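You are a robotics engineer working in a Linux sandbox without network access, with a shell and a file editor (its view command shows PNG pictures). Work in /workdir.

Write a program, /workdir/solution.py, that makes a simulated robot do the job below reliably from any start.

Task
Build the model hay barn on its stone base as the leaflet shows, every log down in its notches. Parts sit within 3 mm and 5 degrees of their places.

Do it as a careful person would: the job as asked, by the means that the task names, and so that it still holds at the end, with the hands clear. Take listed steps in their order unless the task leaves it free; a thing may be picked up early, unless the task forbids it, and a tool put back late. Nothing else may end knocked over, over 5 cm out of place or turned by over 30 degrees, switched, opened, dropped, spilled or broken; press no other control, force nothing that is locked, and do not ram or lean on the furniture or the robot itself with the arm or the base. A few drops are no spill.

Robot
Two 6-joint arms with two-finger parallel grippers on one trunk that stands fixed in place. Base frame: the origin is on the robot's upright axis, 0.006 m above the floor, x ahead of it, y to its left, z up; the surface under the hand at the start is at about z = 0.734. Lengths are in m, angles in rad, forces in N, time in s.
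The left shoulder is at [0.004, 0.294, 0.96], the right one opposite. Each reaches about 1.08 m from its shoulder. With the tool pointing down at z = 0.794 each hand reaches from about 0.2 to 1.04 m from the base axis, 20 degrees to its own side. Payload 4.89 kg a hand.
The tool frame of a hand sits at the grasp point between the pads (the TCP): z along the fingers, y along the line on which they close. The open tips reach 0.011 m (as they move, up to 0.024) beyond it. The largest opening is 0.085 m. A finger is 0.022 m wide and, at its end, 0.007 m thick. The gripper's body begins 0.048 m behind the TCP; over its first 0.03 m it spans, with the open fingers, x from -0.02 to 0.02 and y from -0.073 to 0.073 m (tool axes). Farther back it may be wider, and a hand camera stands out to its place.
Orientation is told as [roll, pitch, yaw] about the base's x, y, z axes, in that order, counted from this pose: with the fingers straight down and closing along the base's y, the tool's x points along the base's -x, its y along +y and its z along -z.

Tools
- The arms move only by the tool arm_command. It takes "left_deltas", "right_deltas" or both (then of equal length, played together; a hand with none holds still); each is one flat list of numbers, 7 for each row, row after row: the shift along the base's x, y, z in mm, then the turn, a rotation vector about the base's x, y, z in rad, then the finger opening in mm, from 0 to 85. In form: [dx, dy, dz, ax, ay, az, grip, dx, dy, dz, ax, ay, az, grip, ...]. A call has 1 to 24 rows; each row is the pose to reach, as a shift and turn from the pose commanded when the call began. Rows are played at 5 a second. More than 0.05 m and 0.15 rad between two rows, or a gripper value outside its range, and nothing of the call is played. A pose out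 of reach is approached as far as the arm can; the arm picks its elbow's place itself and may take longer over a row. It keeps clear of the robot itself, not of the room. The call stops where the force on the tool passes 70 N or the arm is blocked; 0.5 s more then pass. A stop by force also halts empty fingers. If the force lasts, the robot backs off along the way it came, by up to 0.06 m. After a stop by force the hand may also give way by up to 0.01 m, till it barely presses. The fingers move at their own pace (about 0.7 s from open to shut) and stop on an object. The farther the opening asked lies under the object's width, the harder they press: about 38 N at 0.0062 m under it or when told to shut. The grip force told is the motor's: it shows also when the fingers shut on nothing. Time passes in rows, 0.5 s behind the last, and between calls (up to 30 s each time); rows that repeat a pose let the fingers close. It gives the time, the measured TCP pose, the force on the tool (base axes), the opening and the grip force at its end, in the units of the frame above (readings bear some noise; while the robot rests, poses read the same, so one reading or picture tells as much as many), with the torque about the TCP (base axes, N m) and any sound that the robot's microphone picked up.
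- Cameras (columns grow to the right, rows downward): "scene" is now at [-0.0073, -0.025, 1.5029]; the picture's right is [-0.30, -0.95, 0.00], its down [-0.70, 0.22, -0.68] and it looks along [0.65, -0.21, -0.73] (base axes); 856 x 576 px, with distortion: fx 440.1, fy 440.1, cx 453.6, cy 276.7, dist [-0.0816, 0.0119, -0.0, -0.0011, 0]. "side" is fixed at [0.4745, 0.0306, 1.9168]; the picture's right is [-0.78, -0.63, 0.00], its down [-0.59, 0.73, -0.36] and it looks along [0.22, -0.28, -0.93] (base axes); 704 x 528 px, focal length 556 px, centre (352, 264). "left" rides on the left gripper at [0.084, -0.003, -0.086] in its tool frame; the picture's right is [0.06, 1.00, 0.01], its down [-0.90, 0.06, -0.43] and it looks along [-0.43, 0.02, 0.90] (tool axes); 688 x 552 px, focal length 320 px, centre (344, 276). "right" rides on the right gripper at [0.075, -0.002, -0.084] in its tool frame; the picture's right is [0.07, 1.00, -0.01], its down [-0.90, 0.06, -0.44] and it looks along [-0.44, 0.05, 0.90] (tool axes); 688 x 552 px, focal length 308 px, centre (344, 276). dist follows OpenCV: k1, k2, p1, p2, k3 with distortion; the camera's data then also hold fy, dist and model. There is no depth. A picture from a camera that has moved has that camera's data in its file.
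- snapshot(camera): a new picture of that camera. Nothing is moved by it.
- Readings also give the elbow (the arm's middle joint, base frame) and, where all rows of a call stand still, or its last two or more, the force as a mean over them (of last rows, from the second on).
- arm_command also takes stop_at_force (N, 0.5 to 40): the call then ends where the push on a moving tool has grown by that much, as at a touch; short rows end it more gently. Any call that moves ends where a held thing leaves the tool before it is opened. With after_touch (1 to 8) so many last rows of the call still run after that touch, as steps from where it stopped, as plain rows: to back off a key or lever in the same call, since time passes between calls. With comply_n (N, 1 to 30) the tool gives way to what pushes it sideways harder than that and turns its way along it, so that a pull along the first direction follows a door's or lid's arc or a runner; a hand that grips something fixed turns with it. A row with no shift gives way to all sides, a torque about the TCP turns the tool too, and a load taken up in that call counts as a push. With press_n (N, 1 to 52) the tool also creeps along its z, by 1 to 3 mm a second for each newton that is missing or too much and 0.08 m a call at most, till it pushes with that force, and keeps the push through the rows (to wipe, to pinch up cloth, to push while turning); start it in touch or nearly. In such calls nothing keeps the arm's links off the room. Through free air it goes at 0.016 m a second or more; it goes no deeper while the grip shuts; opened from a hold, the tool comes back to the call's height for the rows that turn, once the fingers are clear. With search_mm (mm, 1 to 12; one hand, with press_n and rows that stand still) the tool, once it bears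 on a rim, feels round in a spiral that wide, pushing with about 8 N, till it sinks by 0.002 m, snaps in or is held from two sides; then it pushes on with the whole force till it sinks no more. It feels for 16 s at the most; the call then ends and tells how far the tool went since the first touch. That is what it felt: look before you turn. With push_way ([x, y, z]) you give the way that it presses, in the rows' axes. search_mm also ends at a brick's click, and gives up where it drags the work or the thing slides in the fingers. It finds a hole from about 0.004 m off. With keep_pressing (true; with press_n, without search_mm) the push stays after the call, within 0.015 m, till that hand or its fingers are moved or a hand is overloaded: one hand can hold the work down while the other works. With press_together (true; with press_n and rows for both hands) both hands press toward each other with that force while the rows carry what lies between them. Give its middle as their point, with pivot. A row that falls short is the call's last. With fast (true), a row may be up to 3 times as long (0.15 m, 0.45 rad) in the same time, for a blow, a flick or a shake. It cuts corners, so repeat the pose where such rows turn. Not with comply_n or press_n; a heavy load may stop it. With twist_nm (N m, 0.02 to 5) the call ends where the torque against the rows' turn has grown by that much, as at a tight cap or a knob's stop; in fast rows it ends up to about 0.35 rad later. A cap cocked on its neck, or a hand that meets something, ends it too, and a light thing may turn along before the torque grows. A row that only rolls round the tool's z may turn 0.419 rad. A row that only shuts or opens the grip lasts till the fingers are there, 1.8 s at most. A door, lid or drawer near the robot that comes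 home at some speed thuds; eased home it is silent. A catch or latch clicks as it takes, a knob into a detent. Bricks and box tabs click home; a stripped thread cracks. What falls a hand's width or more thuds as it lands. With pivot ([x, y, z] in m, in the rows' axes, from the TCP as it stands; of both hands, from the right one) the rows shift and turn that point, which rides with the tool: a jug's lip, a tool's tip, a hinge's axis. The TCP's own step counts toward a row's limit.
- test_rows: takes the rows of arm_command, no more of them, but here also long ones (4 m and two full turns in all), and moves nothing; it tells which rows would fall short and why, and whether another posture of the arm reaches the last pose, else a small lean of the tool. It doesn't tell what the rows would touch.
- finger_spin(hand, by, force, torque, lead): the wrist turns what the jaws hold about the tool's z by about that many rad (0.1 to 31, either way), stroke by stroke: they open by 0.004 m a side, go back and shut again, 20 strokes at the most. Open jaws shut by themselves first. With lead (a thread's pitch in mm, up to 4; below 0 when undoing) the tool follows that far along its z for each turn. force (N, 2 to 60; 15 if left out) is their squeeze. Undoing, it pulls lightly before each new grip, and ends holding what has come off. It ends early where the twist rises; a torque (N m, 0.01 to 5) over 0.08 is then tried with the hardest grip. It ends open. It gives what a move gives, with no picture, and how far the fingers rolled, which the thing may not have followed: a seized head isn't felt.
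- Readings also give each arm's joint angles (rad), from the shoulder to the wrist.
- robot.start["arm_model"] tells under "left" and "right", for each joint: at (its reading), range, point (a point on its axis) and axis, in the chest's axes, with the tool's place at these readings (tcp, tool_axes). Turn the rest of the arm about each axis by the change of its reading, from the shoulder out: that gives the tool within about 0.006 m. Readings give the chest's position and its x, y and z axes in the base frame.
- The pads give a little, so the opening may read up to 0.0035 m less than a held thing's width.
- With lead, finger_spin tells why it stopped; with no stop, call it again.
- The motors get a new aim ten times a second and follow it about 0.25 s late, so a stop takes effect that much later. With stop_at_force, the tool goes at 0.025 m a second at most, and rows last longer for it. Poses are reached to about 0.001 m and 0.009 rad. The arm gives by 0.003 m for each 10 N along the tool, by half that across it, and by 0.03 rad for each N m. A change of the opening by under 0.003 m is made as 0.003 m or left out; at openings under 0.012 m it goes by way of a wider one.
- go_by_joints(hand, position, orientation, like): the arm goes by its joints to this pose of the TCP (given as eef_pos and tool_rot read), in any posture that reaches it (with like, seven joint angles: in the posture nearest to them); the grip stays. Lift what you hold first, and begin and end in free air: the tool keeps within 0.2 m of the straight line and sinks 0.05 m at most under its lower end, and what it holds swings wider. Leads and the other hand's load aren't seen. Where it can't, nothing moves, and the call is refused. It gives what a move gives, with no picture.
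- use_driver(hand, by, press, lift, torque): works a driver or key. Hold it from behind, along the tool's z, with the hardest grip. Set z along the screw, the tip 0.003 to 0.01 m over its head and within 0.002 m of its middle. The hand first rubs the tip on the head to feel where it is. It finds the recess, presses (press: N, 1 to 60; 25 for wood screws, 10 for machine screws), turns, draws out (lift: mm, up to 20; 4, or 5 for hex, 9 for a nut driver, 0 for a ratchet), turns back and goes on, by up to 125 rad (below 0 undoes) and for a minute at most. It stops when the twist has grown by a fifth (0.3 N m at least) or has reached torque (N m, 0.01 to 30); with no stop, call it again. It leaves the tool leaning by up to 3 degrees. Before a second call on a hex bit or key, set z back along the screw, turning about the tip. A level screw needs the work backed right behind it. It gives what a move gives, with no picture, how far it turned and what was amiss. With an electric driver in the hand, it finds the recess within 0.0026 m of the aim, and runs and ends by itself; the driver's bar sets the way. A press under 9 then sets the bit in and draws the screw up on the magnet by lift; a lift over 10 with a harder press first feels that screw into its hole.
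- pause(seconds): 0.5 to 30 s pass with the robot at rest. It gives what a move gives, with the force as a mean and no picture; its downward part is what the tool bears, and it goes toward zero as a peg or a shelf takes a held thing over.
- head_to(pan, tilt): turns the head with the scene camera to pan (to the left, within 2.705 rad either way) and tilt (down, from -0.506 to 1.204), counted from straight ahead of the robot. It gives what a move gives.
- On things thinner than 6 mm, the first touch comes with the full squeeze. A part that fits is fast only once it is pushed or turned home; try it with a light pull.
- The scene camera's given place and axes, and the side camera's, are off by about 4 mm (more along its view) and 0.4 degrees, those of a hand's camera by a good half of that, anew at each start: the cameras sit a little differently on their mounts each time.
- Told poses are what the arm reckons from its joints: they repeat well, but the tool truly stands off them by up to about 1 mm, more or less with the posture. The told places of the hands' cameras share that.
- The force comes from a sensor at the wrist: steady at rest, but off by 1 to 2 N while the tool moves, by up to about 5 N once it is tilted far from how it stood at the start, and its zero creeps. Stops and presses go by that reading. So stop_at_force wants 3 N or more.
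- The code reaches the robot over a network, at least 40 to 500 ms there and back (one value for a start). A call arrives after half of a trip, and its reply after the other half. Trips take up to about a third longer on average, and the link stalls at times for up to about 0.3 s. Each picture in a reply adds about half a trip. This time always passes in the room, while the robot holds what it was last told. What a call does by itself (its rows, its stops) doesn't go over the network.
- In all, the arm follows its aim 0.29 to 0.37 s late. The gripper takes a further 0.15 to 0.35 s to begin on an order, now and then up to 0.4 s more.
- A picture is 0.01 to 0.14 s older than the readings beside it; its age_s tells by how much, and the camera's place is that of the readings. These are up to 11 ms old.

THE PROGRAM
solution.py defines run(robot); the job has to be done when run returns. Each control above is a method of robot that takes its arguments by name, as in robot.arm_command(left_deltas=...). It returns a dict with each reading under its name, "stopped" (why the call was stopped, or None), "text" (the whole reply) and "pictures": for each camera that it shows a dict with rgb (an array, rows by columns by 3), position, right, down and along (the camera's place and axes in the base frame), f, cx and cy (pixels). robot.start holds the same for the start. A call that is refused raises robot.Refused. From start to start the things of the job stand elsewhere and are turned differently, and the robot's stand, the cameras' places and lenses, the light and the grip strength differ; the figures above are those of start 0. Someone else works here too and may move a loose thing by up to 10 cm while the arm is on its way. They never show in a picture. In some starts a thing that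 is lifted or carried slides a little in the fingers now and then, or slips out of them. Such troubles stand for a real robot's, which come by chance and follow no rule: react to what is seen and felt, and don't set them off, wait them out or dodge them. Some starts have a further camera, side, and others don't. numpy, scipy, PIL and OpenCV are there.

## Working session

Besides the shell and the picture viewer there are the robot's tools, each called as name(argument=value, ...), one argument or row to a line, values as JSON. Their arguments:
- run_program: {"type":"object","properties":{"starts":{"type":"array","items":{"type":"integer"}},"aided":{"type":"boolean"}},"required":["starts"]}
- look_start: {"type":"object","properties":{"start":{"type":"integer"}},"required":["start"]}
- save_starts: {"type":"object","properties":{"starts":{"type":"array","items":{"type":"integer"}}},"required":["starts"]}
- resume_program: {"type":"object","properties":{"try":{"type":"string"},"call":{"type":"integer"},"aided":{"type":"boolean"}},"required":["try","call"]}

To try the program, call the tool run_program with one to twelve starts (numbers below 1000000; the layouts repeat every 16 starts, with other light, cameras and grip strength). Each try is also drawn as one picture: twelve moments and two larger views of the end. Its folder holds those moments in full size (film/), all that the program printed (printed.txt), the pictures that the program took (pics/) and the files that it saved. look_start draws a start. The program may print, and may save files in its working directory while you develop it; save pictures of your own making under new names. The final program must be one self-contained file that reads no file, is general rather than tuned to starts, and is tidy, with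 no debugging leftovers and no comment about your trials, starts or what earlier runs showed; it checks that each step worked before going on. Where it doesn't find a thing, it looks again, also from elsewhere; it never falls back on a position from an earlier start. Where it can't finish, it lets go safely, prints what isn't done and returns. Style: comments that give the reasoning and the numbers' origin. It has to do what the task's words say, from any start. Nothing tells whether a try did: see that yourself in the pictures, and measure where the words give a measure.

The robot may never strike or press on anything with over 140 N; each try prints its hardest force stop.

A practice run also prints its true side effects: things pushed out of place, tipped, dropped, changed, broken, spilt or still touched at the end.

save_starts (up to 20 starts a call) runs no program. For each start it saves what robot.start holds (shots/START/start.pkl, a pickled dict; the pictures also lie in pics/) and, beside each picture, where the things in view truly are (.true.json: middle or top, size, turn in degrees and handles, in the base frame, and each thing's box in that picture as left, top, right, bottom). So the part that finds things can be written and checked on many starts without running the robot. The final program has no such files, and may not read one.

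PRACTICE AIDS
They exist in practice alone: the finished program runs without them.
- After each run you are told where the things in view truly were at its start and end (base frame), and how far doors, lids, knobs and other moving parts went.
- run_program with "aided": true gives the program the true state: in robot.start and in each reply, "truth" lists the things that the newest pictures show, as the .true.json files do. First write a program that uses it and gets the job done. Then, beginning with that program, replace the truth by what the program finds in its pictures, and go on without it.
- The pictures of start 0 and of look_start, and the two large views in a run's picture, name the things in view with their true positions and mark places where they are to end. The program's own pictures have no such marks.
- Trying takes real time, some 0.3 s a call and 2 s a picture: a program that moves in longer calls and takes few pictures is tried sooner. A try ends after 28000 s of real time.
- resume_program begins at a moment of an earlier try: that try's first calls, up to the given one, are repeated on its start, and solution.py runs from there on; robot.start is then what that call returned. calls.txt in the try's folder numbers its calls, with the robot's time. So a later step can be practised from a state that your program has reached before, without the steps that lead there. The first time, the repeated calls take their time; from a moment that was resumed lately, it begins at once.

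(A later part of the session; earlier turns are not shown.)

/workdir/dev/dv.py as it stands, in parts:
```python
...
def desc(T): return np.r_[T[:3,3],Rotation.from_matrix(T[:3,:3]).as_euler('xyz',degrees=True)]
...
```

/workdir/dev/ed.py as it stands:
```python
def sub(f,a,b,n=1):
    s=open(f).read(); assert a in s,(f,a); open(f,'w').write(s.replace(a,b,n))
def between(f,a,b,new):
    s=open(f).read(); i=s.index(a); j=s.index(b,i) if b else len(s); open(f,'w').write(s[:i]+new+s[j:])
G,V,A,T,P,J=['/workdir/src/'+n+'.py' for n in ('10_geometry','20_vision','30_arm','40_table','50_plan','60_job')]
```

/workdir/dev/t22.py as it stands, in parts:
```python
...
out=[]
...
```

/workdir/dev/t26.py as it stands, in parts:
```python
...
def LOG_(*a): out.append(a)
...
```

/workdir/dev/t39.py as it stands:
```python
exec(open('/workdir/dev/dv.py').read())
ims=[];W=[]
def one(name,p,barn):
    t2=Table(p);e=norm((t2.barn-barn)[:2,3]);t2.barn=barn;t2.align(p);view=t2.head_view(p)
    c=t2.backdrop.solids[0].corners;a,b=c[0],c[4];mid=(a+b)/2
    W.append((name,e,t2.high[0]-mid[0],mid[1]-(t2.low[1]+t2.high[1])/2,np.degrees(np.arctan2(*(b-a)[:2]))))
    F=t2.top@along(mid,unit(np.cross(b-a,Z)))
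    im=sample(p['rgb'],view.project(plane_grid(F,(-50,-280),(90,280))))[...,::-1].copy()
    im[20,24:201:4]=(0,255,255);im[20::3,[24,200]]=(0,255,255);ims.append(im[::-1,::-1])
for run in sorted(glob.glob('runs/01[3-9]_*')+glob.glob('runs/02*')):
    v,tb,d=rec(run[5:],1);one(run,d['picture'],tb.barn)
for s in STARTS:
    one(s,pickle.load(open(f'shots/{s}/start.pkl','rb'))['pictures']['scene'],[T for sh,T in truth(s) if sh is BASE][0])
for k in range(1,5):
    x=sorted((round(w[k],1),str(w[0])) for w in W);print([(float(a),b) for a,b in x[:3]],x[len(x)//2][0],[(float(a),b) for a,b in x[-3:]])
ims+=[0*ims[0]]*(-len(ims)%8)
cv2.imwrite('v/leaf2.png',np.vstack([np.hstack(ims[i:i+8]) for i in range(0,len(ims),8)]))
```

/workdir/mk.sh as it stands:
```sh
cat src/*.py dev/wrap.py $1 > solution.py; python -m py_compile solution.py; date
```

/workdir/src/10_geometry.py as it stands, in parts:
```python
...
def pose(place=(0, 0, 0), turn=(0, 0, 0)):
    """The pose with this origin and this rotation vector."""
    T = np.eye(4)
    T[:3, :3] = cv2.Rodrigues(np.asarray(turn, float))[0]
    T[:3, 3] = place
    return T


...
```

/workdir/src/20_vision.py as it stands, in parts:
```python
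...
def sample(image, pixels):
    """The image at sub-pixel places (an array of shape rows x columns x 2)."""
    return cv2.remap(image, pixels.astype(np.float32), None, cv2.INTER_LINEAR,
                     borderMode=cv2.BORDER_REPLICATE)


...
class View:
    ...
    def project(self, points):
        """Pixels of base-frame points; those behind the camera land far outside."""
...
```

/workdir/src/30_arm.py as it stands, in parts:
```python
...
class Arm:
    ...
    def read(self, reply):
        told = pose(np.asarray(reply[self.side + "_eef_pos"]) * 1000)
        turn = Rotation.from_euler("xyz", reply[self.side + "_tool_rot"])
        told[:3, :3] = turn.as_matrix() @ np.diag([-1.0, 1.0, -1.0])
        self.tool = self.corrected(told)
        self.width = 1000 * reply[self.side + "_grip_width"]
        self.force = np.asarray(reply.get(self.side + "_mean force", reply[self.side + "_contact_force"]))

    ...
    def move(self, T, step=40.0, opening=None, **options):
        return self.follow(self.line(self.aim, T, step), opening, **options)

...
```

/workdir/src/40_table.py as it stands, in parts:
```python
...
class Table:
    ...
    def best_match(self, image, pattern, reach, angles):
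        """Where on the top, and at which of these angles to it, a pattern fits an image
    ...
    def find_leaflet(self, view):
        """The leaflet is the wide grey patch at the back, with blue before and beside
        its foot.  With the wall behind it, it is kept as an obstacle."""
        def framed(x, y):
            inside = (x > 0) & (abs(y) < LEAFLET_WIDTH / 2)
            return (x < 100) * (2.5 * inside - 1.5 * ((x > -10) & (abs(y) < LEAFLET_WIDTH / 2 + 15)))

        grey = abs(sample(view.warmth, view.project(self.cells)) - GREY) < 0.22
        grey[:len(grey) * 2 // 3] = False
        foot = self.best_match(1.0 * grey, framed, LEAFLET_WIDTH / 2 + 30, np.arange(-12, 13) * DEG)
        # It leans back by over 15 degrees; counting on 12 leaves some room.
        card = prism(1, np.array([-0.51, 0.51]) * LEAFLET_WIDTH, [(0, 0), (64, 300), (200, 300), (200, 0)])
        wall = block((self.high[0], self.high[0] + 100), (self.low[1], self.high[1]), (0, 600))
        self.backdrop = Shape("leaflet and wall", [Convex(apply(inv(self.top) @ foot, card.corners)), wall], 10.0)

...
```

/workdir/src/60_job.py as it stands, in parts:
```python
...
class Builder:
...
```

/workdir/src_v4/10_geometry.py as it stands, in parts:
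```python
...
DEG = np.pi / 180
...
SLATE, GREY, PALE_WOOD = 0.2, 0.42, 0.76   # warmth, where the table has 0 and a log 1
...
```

View /workdir/v/leaf2.png

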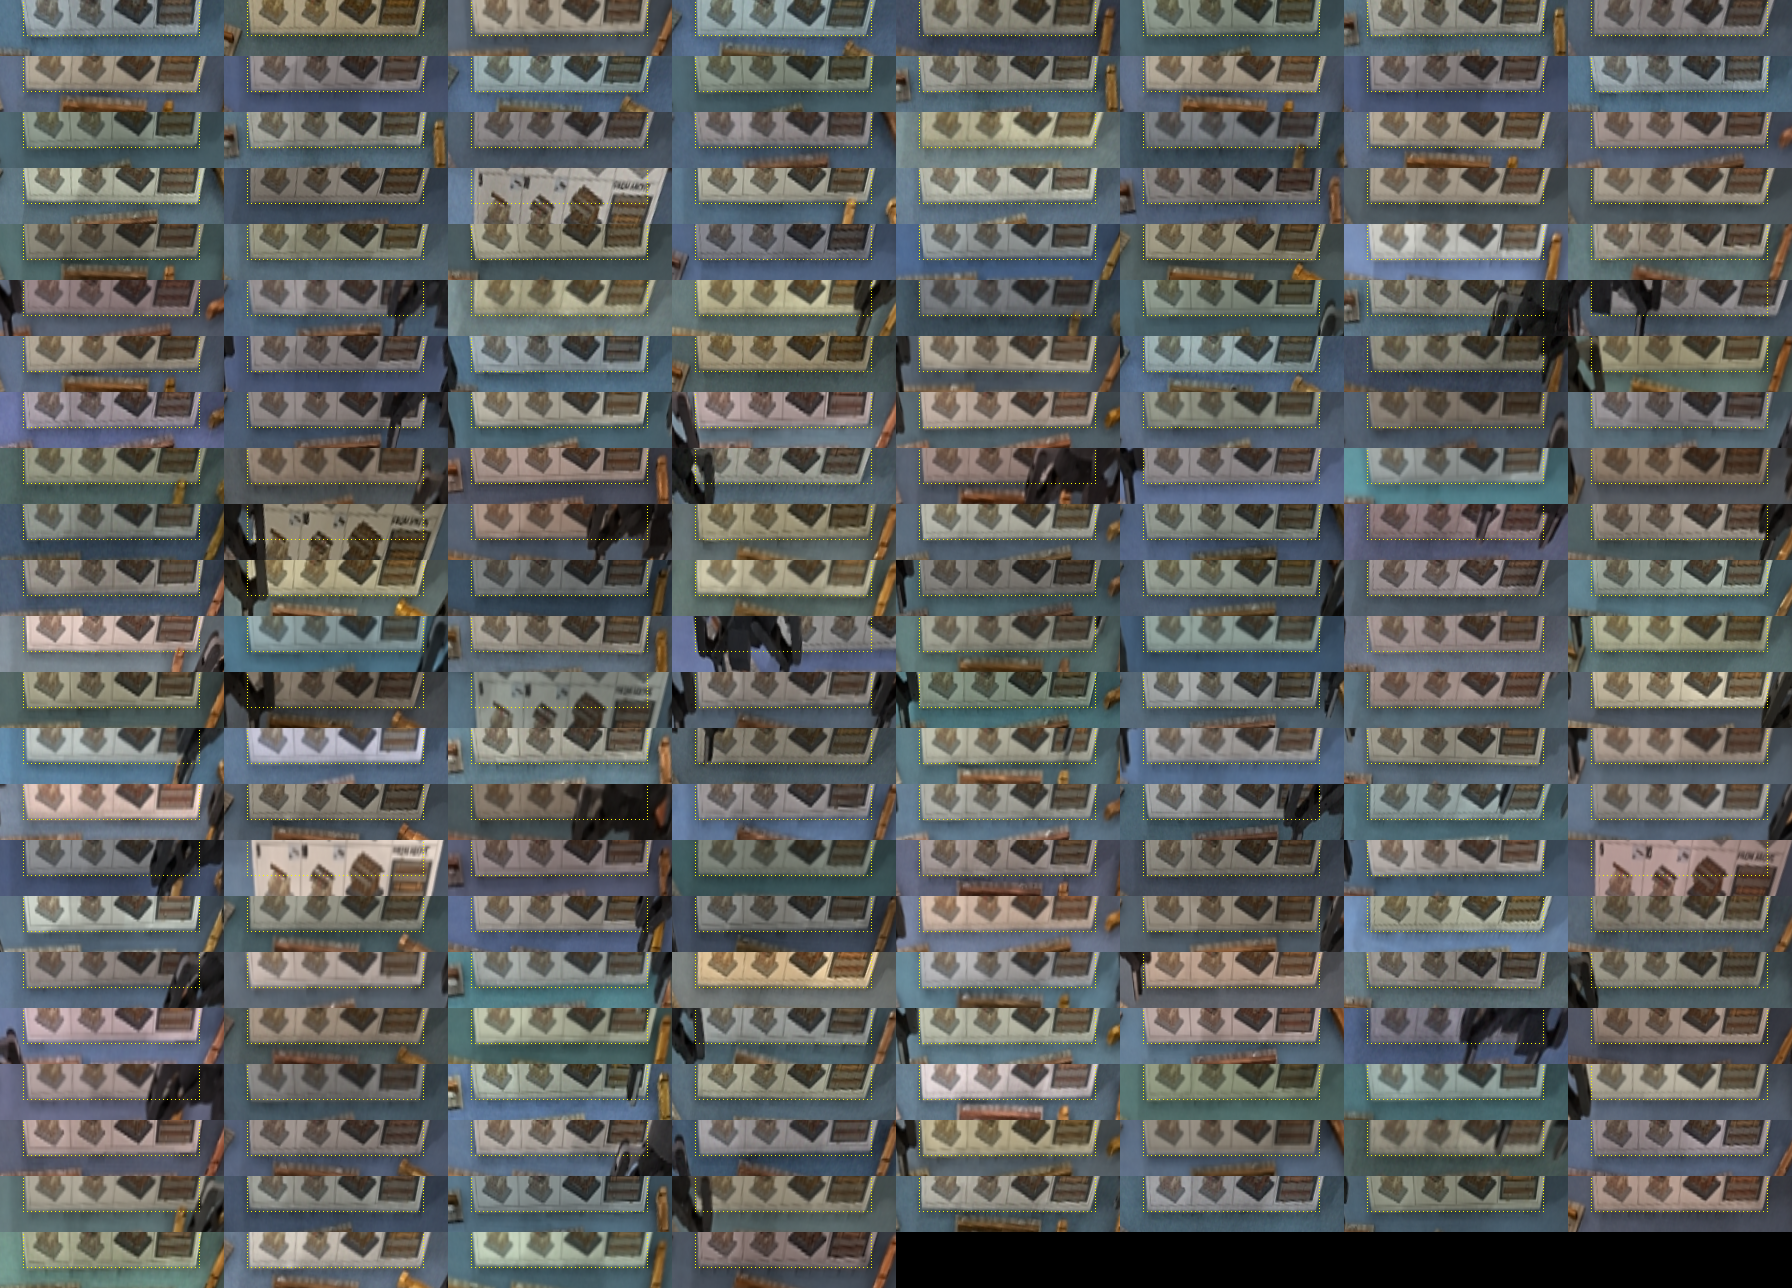

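```bash
cd /workdir && cat > /tmp/e3.py <<'E'
exec(open('/workdir/dev/ed.py').read())
sub(T,'''        grey = abs(sample(view.warmth, view.project(self.cells)) - GREY) < 0.22
        grey[:len(grey) * 2 // 3] = False
        foot = self.best_match(1.0 * grey, framed,''','''        grey = sample(view.warmth, view.project(self.cells)).clip(0.15, GREY) - 0.15
        grey[:len(grey) * 2 // 3] = 0
        foot = self.best_match(grey, framed,''')
E
python /tmp/e3.py; OMP_NUM_THREADS=1 python dev/t39.py
```

```text
[(0.7, '393'), (1.9, '0'), (1.9, '352')] 9.7 [(27.2, '53'), (29.2, '319'), (34.8, '349')]
[(167.5, '303'), (172.5, '372'), (175.0, '104')] 212.5 [(225.0, '327'), (225.0, '359'), (225.0, 'runs/017_start215')]
[(-35.0, '372'), (-28.8, '322'), (-28.8, 'runs/016_start4')] -2.5 [(26.3, '395'), (27.5, 'runs/018_start219'), (30.0, '347')]
[(-12.0, '104'), (-12.0, '334'), (-11.0, '372')] 1.0 [(4.0, '388'), (4.0, '4'), (4.0, 'runs/016_start4')]
```

View /workdir/v/leaf2.png

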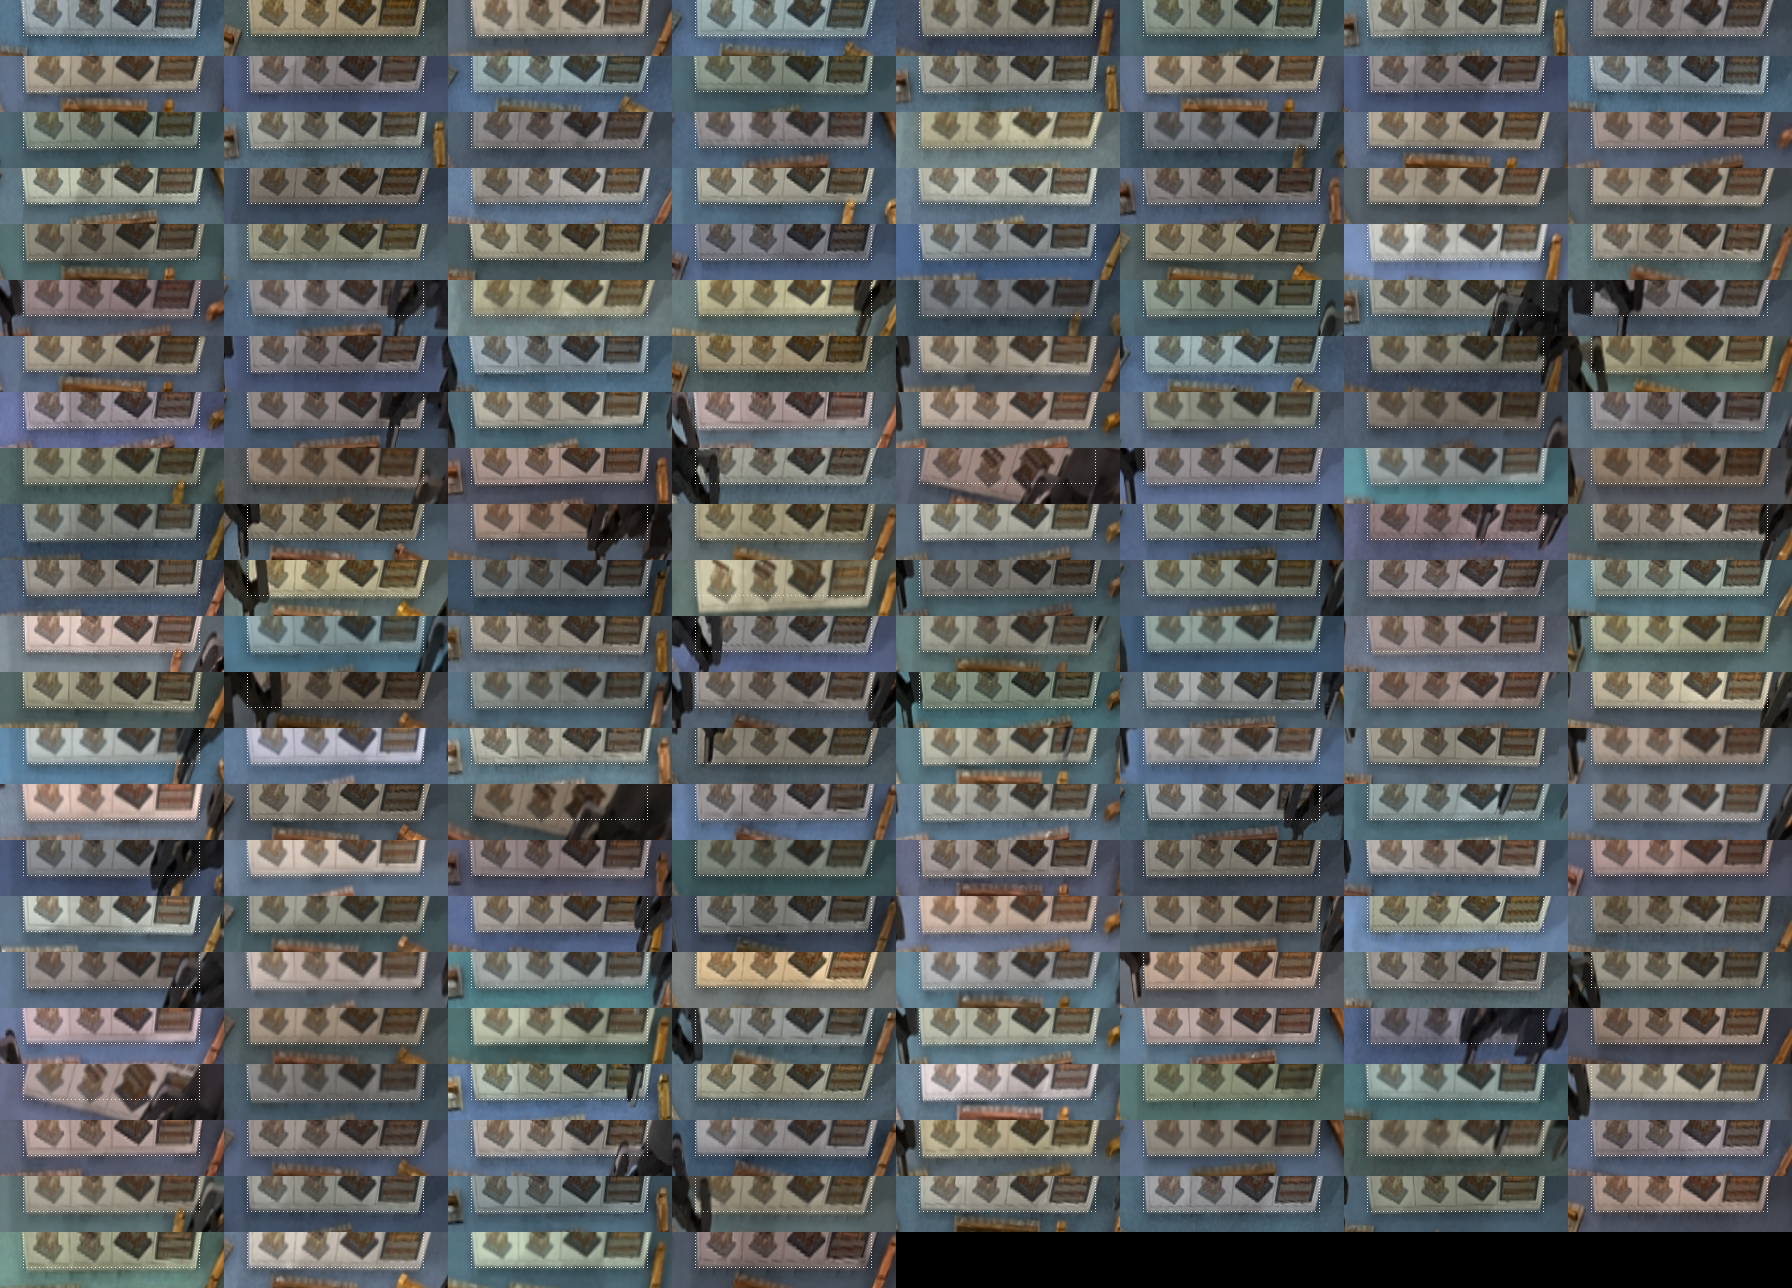

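```bash
cd /workdir && cat > /tmp/e3.py <<'E'
exec(open('/workdir/dev/ed.py').read())
sub(T,"return (x < 100) * (2.5 * inside - 1.5 * (","return (x < 200) * (3.5 * inside - 2.5 * (")
sub(T,"LEAFLET_WIDTH / 2 + 30, np.arange(-12, 13) * DEG","300, np.arange(-8, 9) * DEG")
E
python /tmp/e3.py; OMP_NUM_THREADS=1 python dev/t39.py
```

```text
[(0.7, '393'), (1.9, '0'), (1.9, '352')] 9.7 [(27.2, '53'), (29.2, '319'), (34.8, '349')]
[(200.0, '399'), (200.0, '9'), (200.0, 'runs/013_start9')] 212.5 [(225.0, 'runs/018_start215'), (227.5, '327'), (227.5, 'runs/017_start215')]
[(-50.0, '311'), (-48.8, '301'), (-45.0, '7')] 0.0 [(30.0, '363'), (30.0, 'runs/018_start219'), (35.0, '347')]
[(-4.0, '307'), (-4.0, '323'), (-4.0, '355')] -1.0 [(4.0, '4'), (4.0, 'runs/016_start4'), (5.0, '372')]
```

View /workdir/v/leaf2.png

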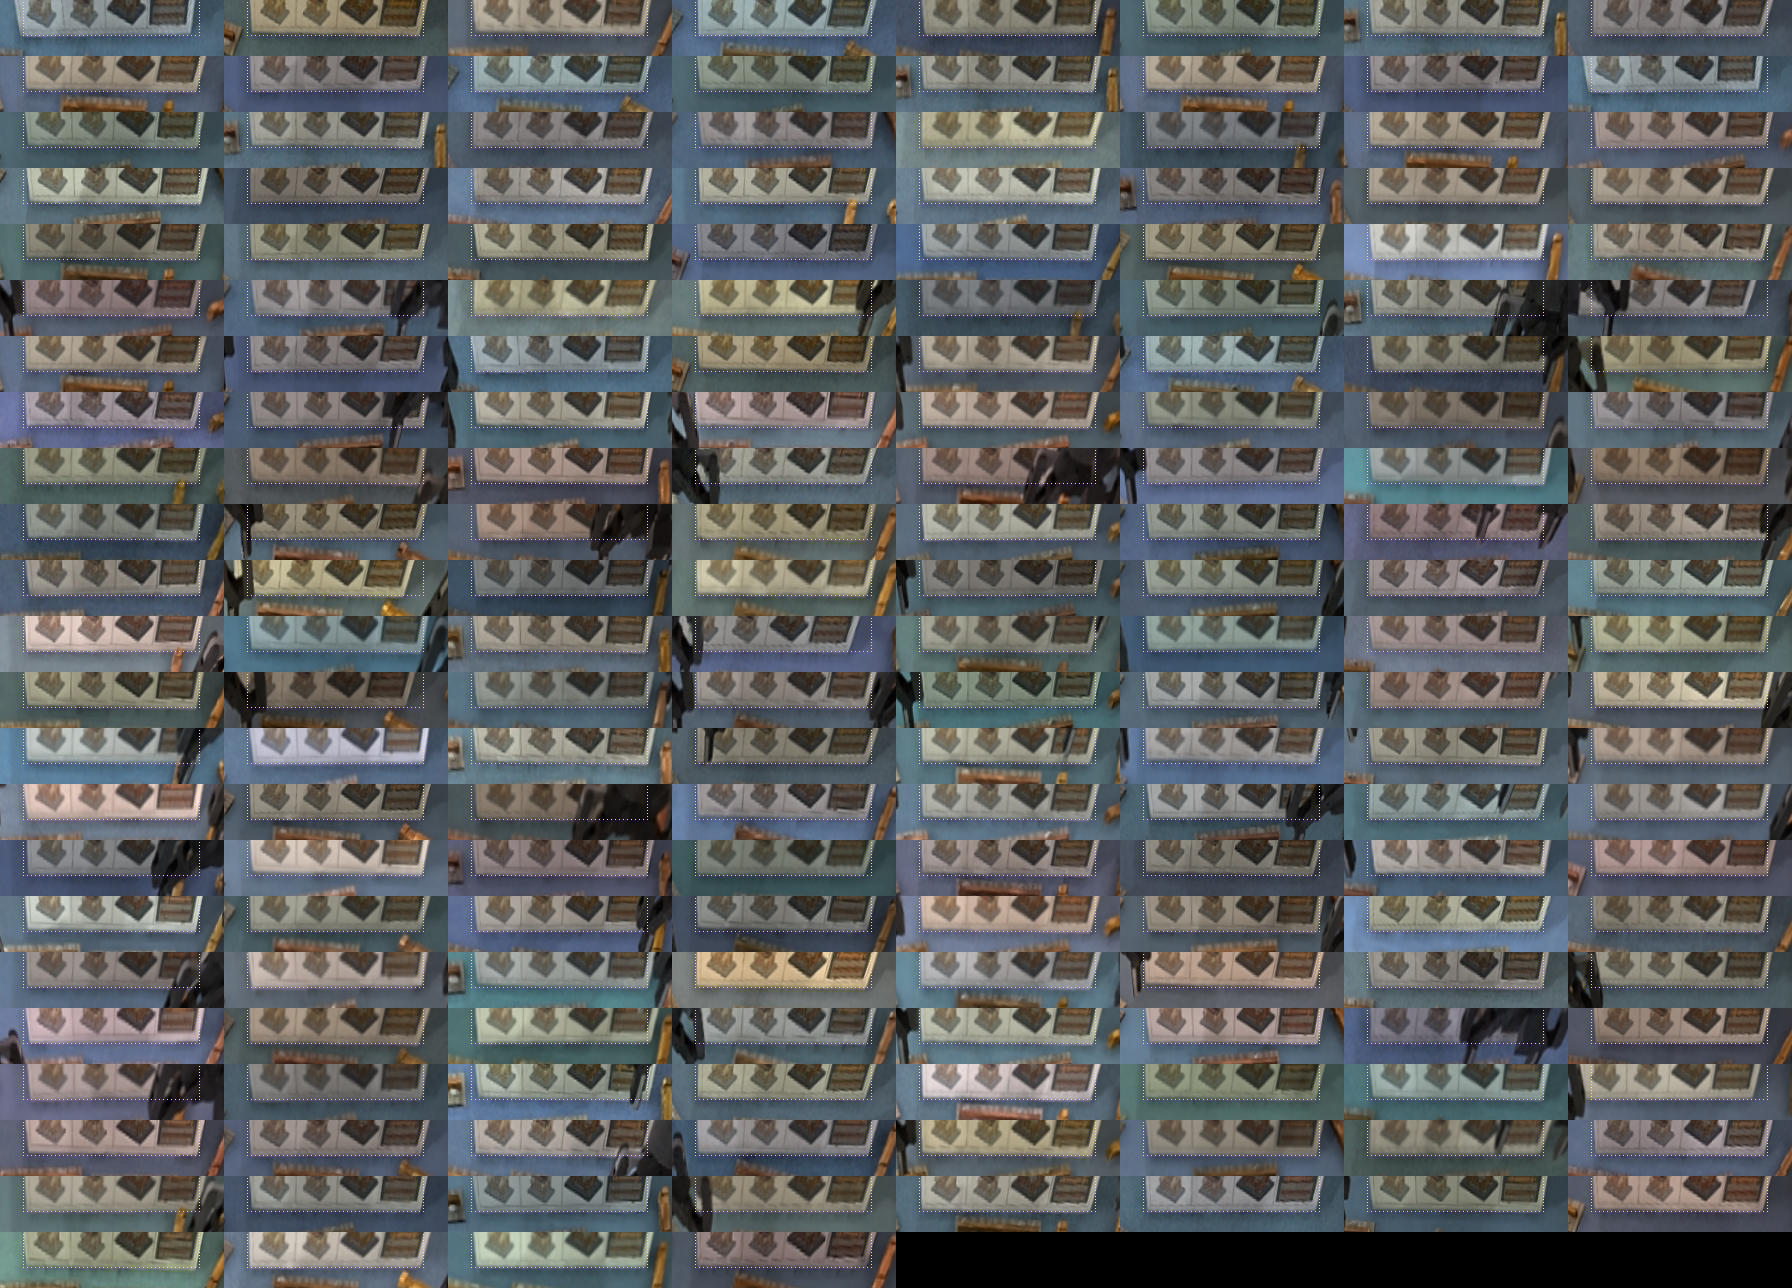

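```bash
cd /workdir && cat > /tmp/e3.py <<'E'
exec(open('/workdir/dev/ed.py').read())
between(T,"            inside = (x > 0) & (abs(y) < LEAFLET_WIDTH / 2)","        grey = sample(",'''            # It stands up, so only near its foot do its sides show where they are.
            inside = (x > 0) & (x < 200) & (abs(y) < LEAFLET_WIDTH / np.where(x < 40, 2, 3))
            return inside - 2.5 * (~inside & (x > -10) & (x < 40) & (abs(y) < LEAFLET_WIDTH / 2 + 15))

''')
E
python /tmp/e3.py; OMP_NUM_THREADS=1 python dev/t39.py
```

```text
[(0.7, '393'), (1.9, '0'), (1.9, '352')] 9.7 [(27.2, '53'), (29.2, '319'), (34.8, '349')]
[(200.0, '313'), (200.0, '314'), (200.0, '329')] 212.5 [(225.0, 'runs/018_start215'), (227.5, '327'), (227.5, 'runs/017_start215')]
[(-96.2, '388'), (-82.5, '396'), (-78.8, 'runs/018_start221')] -3.8 [(30.0, '347'), (30.0, '363'), (60.0, '334')]
[(-3.0, '115'), (-3.0, '3'), (-3.0, '307')] 1.0 [(4.0, '4'), (4.0, 'runs/016_start4'), (5.0, '372')]
```

View /workdir/v/leaf2.png

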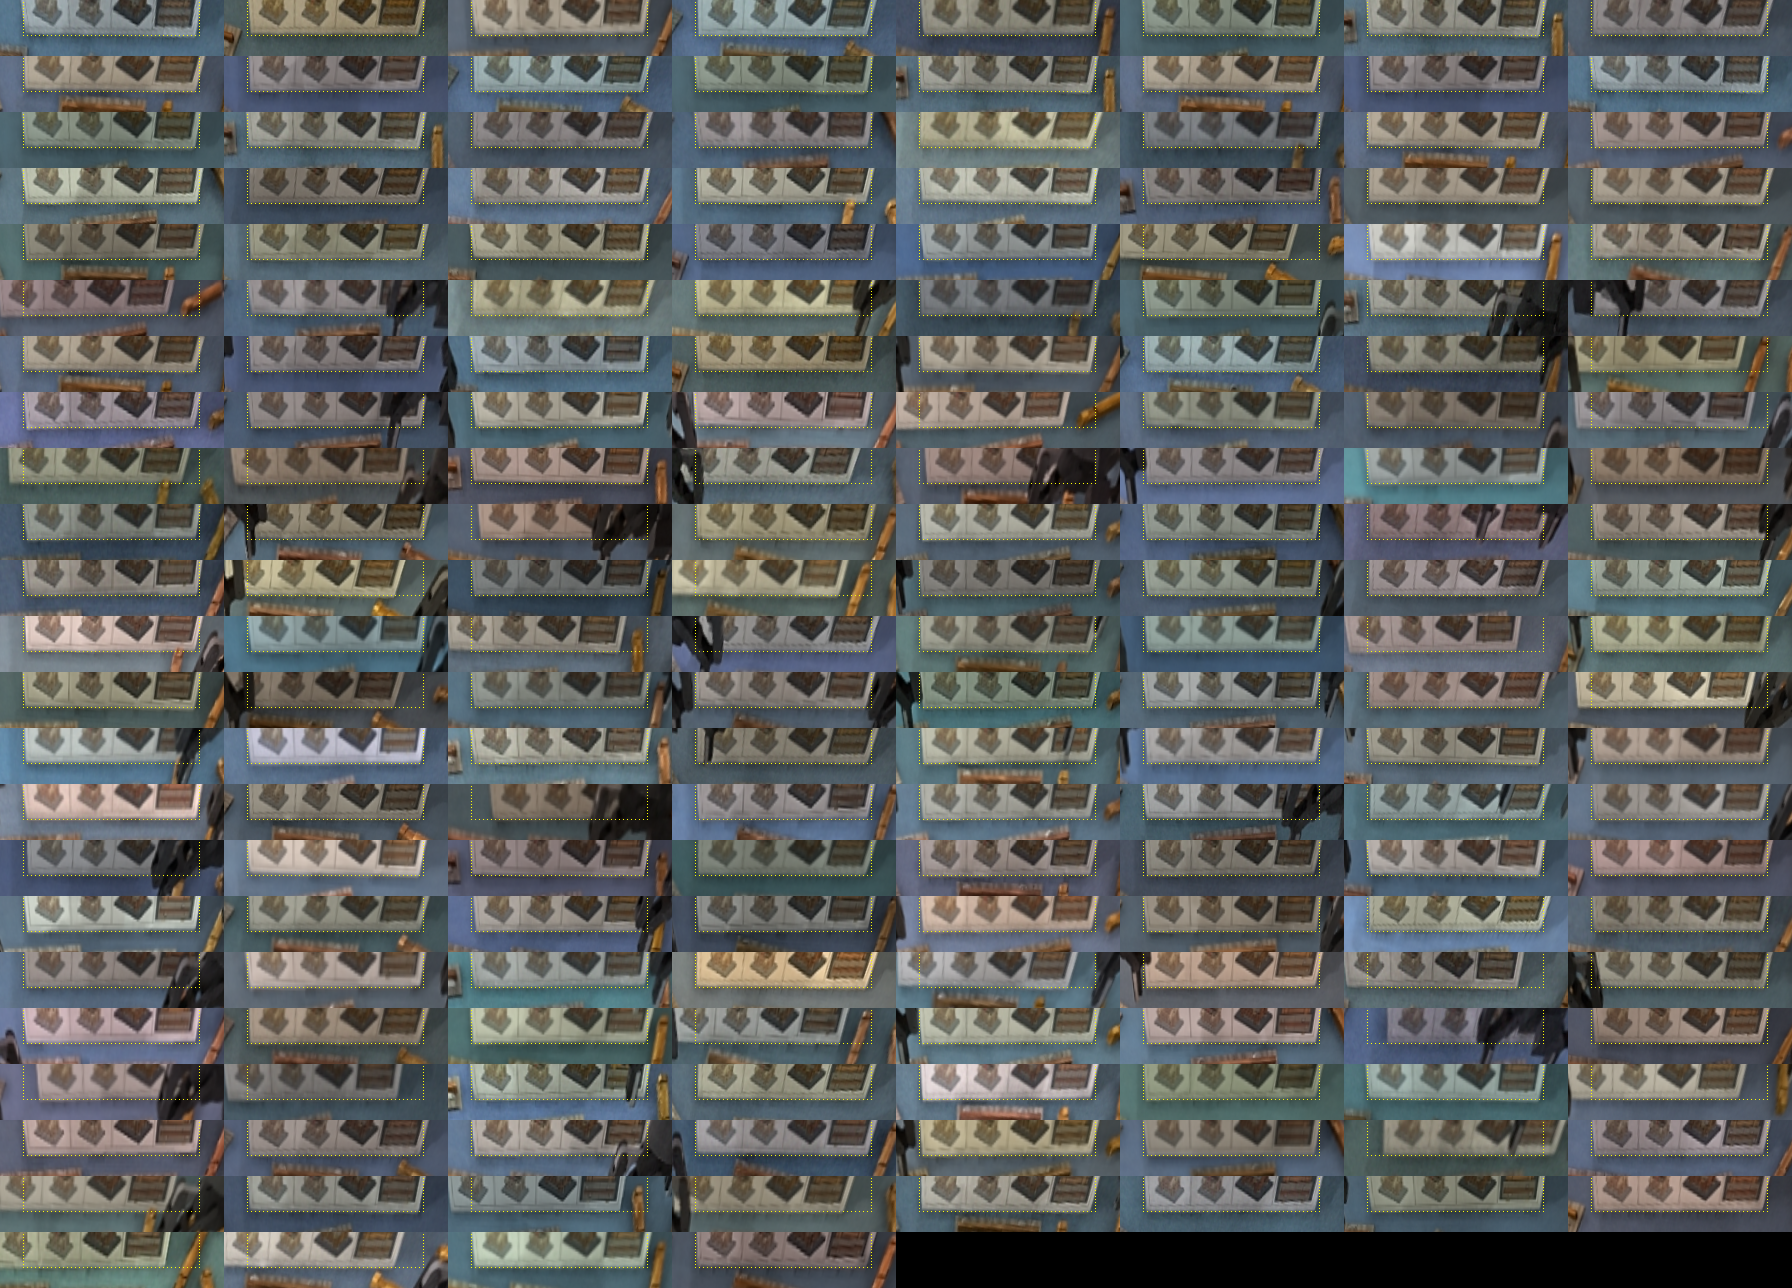

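```bash
cd /workdir && cat > /tmp/e3.py <<'E'
exec(open('/workdir/dev/ed.py').read())
between(T,"            # It stands up, so only near","        # It leans back by over",'''            inside = (x > 0) & (abs(y) < LEAFLET_WIDTH / 2)
            return (x < 100) * (3 * inside - 2.0 * ((x > -10) & (abs(y) < LEAFLET_WIDTH / 2 + 15)))

        grey = sample(view.warmth, view.project(self.cells)).clip(0.15, 0.33) - 0.15
        # Only the strip round its foot counts: what stands higher shows farther back, and fanned out.
        grey[:len(grey) * 2 // 3] = grey[len(grey) * 7 // 8:] = 0
        foot = self.best_match(grey, framed, 250, np.arange(-8, 9) * DEG)
''')
E
python /tmp/e3.py; OMP_NUM_THREADS=1 python dev/t39.py
```

```text
[(0.7, '393'), (1.9, '0'), (1.9, '352')] 9.7 [(27.2, '53'), (29.2, '319'), (34.8, '349')]
[(202.5, '313'), (202.5, '314'), (202.5, '345')] 215.0 [(227.5, '327'), (227.5, '359'), (227.5, 'runs/017_start215')]
[(-28.8, '322'), (-28.8, 'runs/016_start4'), (-28.7, 'runs/017_start210')] -2.5 [(26.3, '395'), (27.5, 'runs/018_start219'), (30.0, '347')]
[(-4.0, '323'), (-3.0, '115'), (-3.0, '3')] 1.0 [(4.0, '372'), (4.0, '4'), (4.0, 'runs/016_start4')]
```

View /workdir/v/leaf2.png

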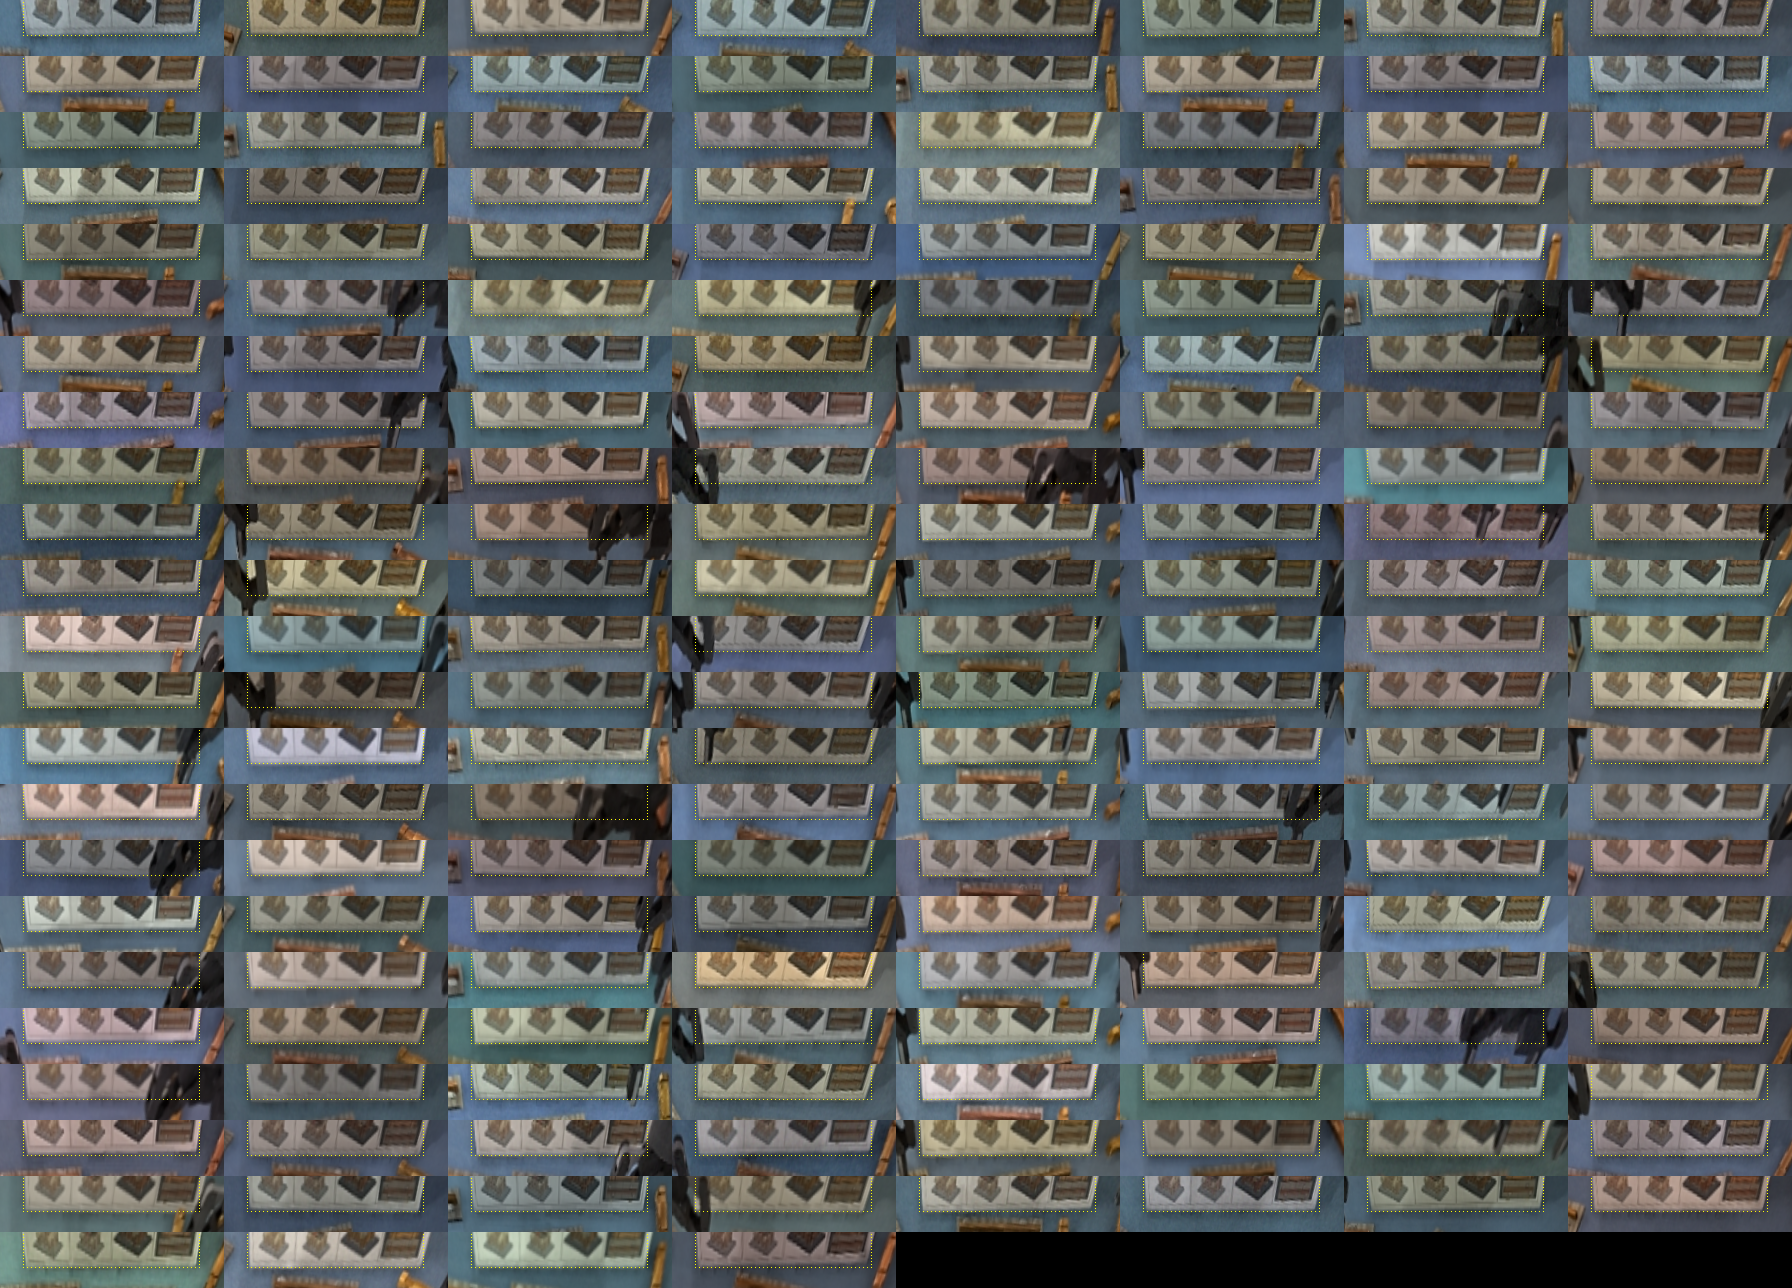

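```bash
cd /workdir && cat > dev/movedbase.py <<'E'

_pick=Builder.pick
def _pick2(self,move):
    _pick(self,move)
    if not hasattr(self,'faked') and move.seat is not None:
        self.faked=True
        rng=np.random.default_rng(int(abs(self.table.barn[0,3])*100))
        a=rng.uniform(0,6.28);d=rng.choice([8,25,50,80,100]);yaw=rng.uniform(-12,12)
        old=self.table.barn;self.table.barn=old@pose((d*np.cos(a),d*np.sin(a),0),Z*yaw*DEG*(d>10))
        move.end=self.table.barn@inv(old)@move.end
        LOG_('FAKE',d,round(yaw),desc(old))
Builder.pick=_pick2
E
sh mk.sh dev/movedbase.py
```

```text
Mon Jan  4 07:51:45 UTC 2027
```

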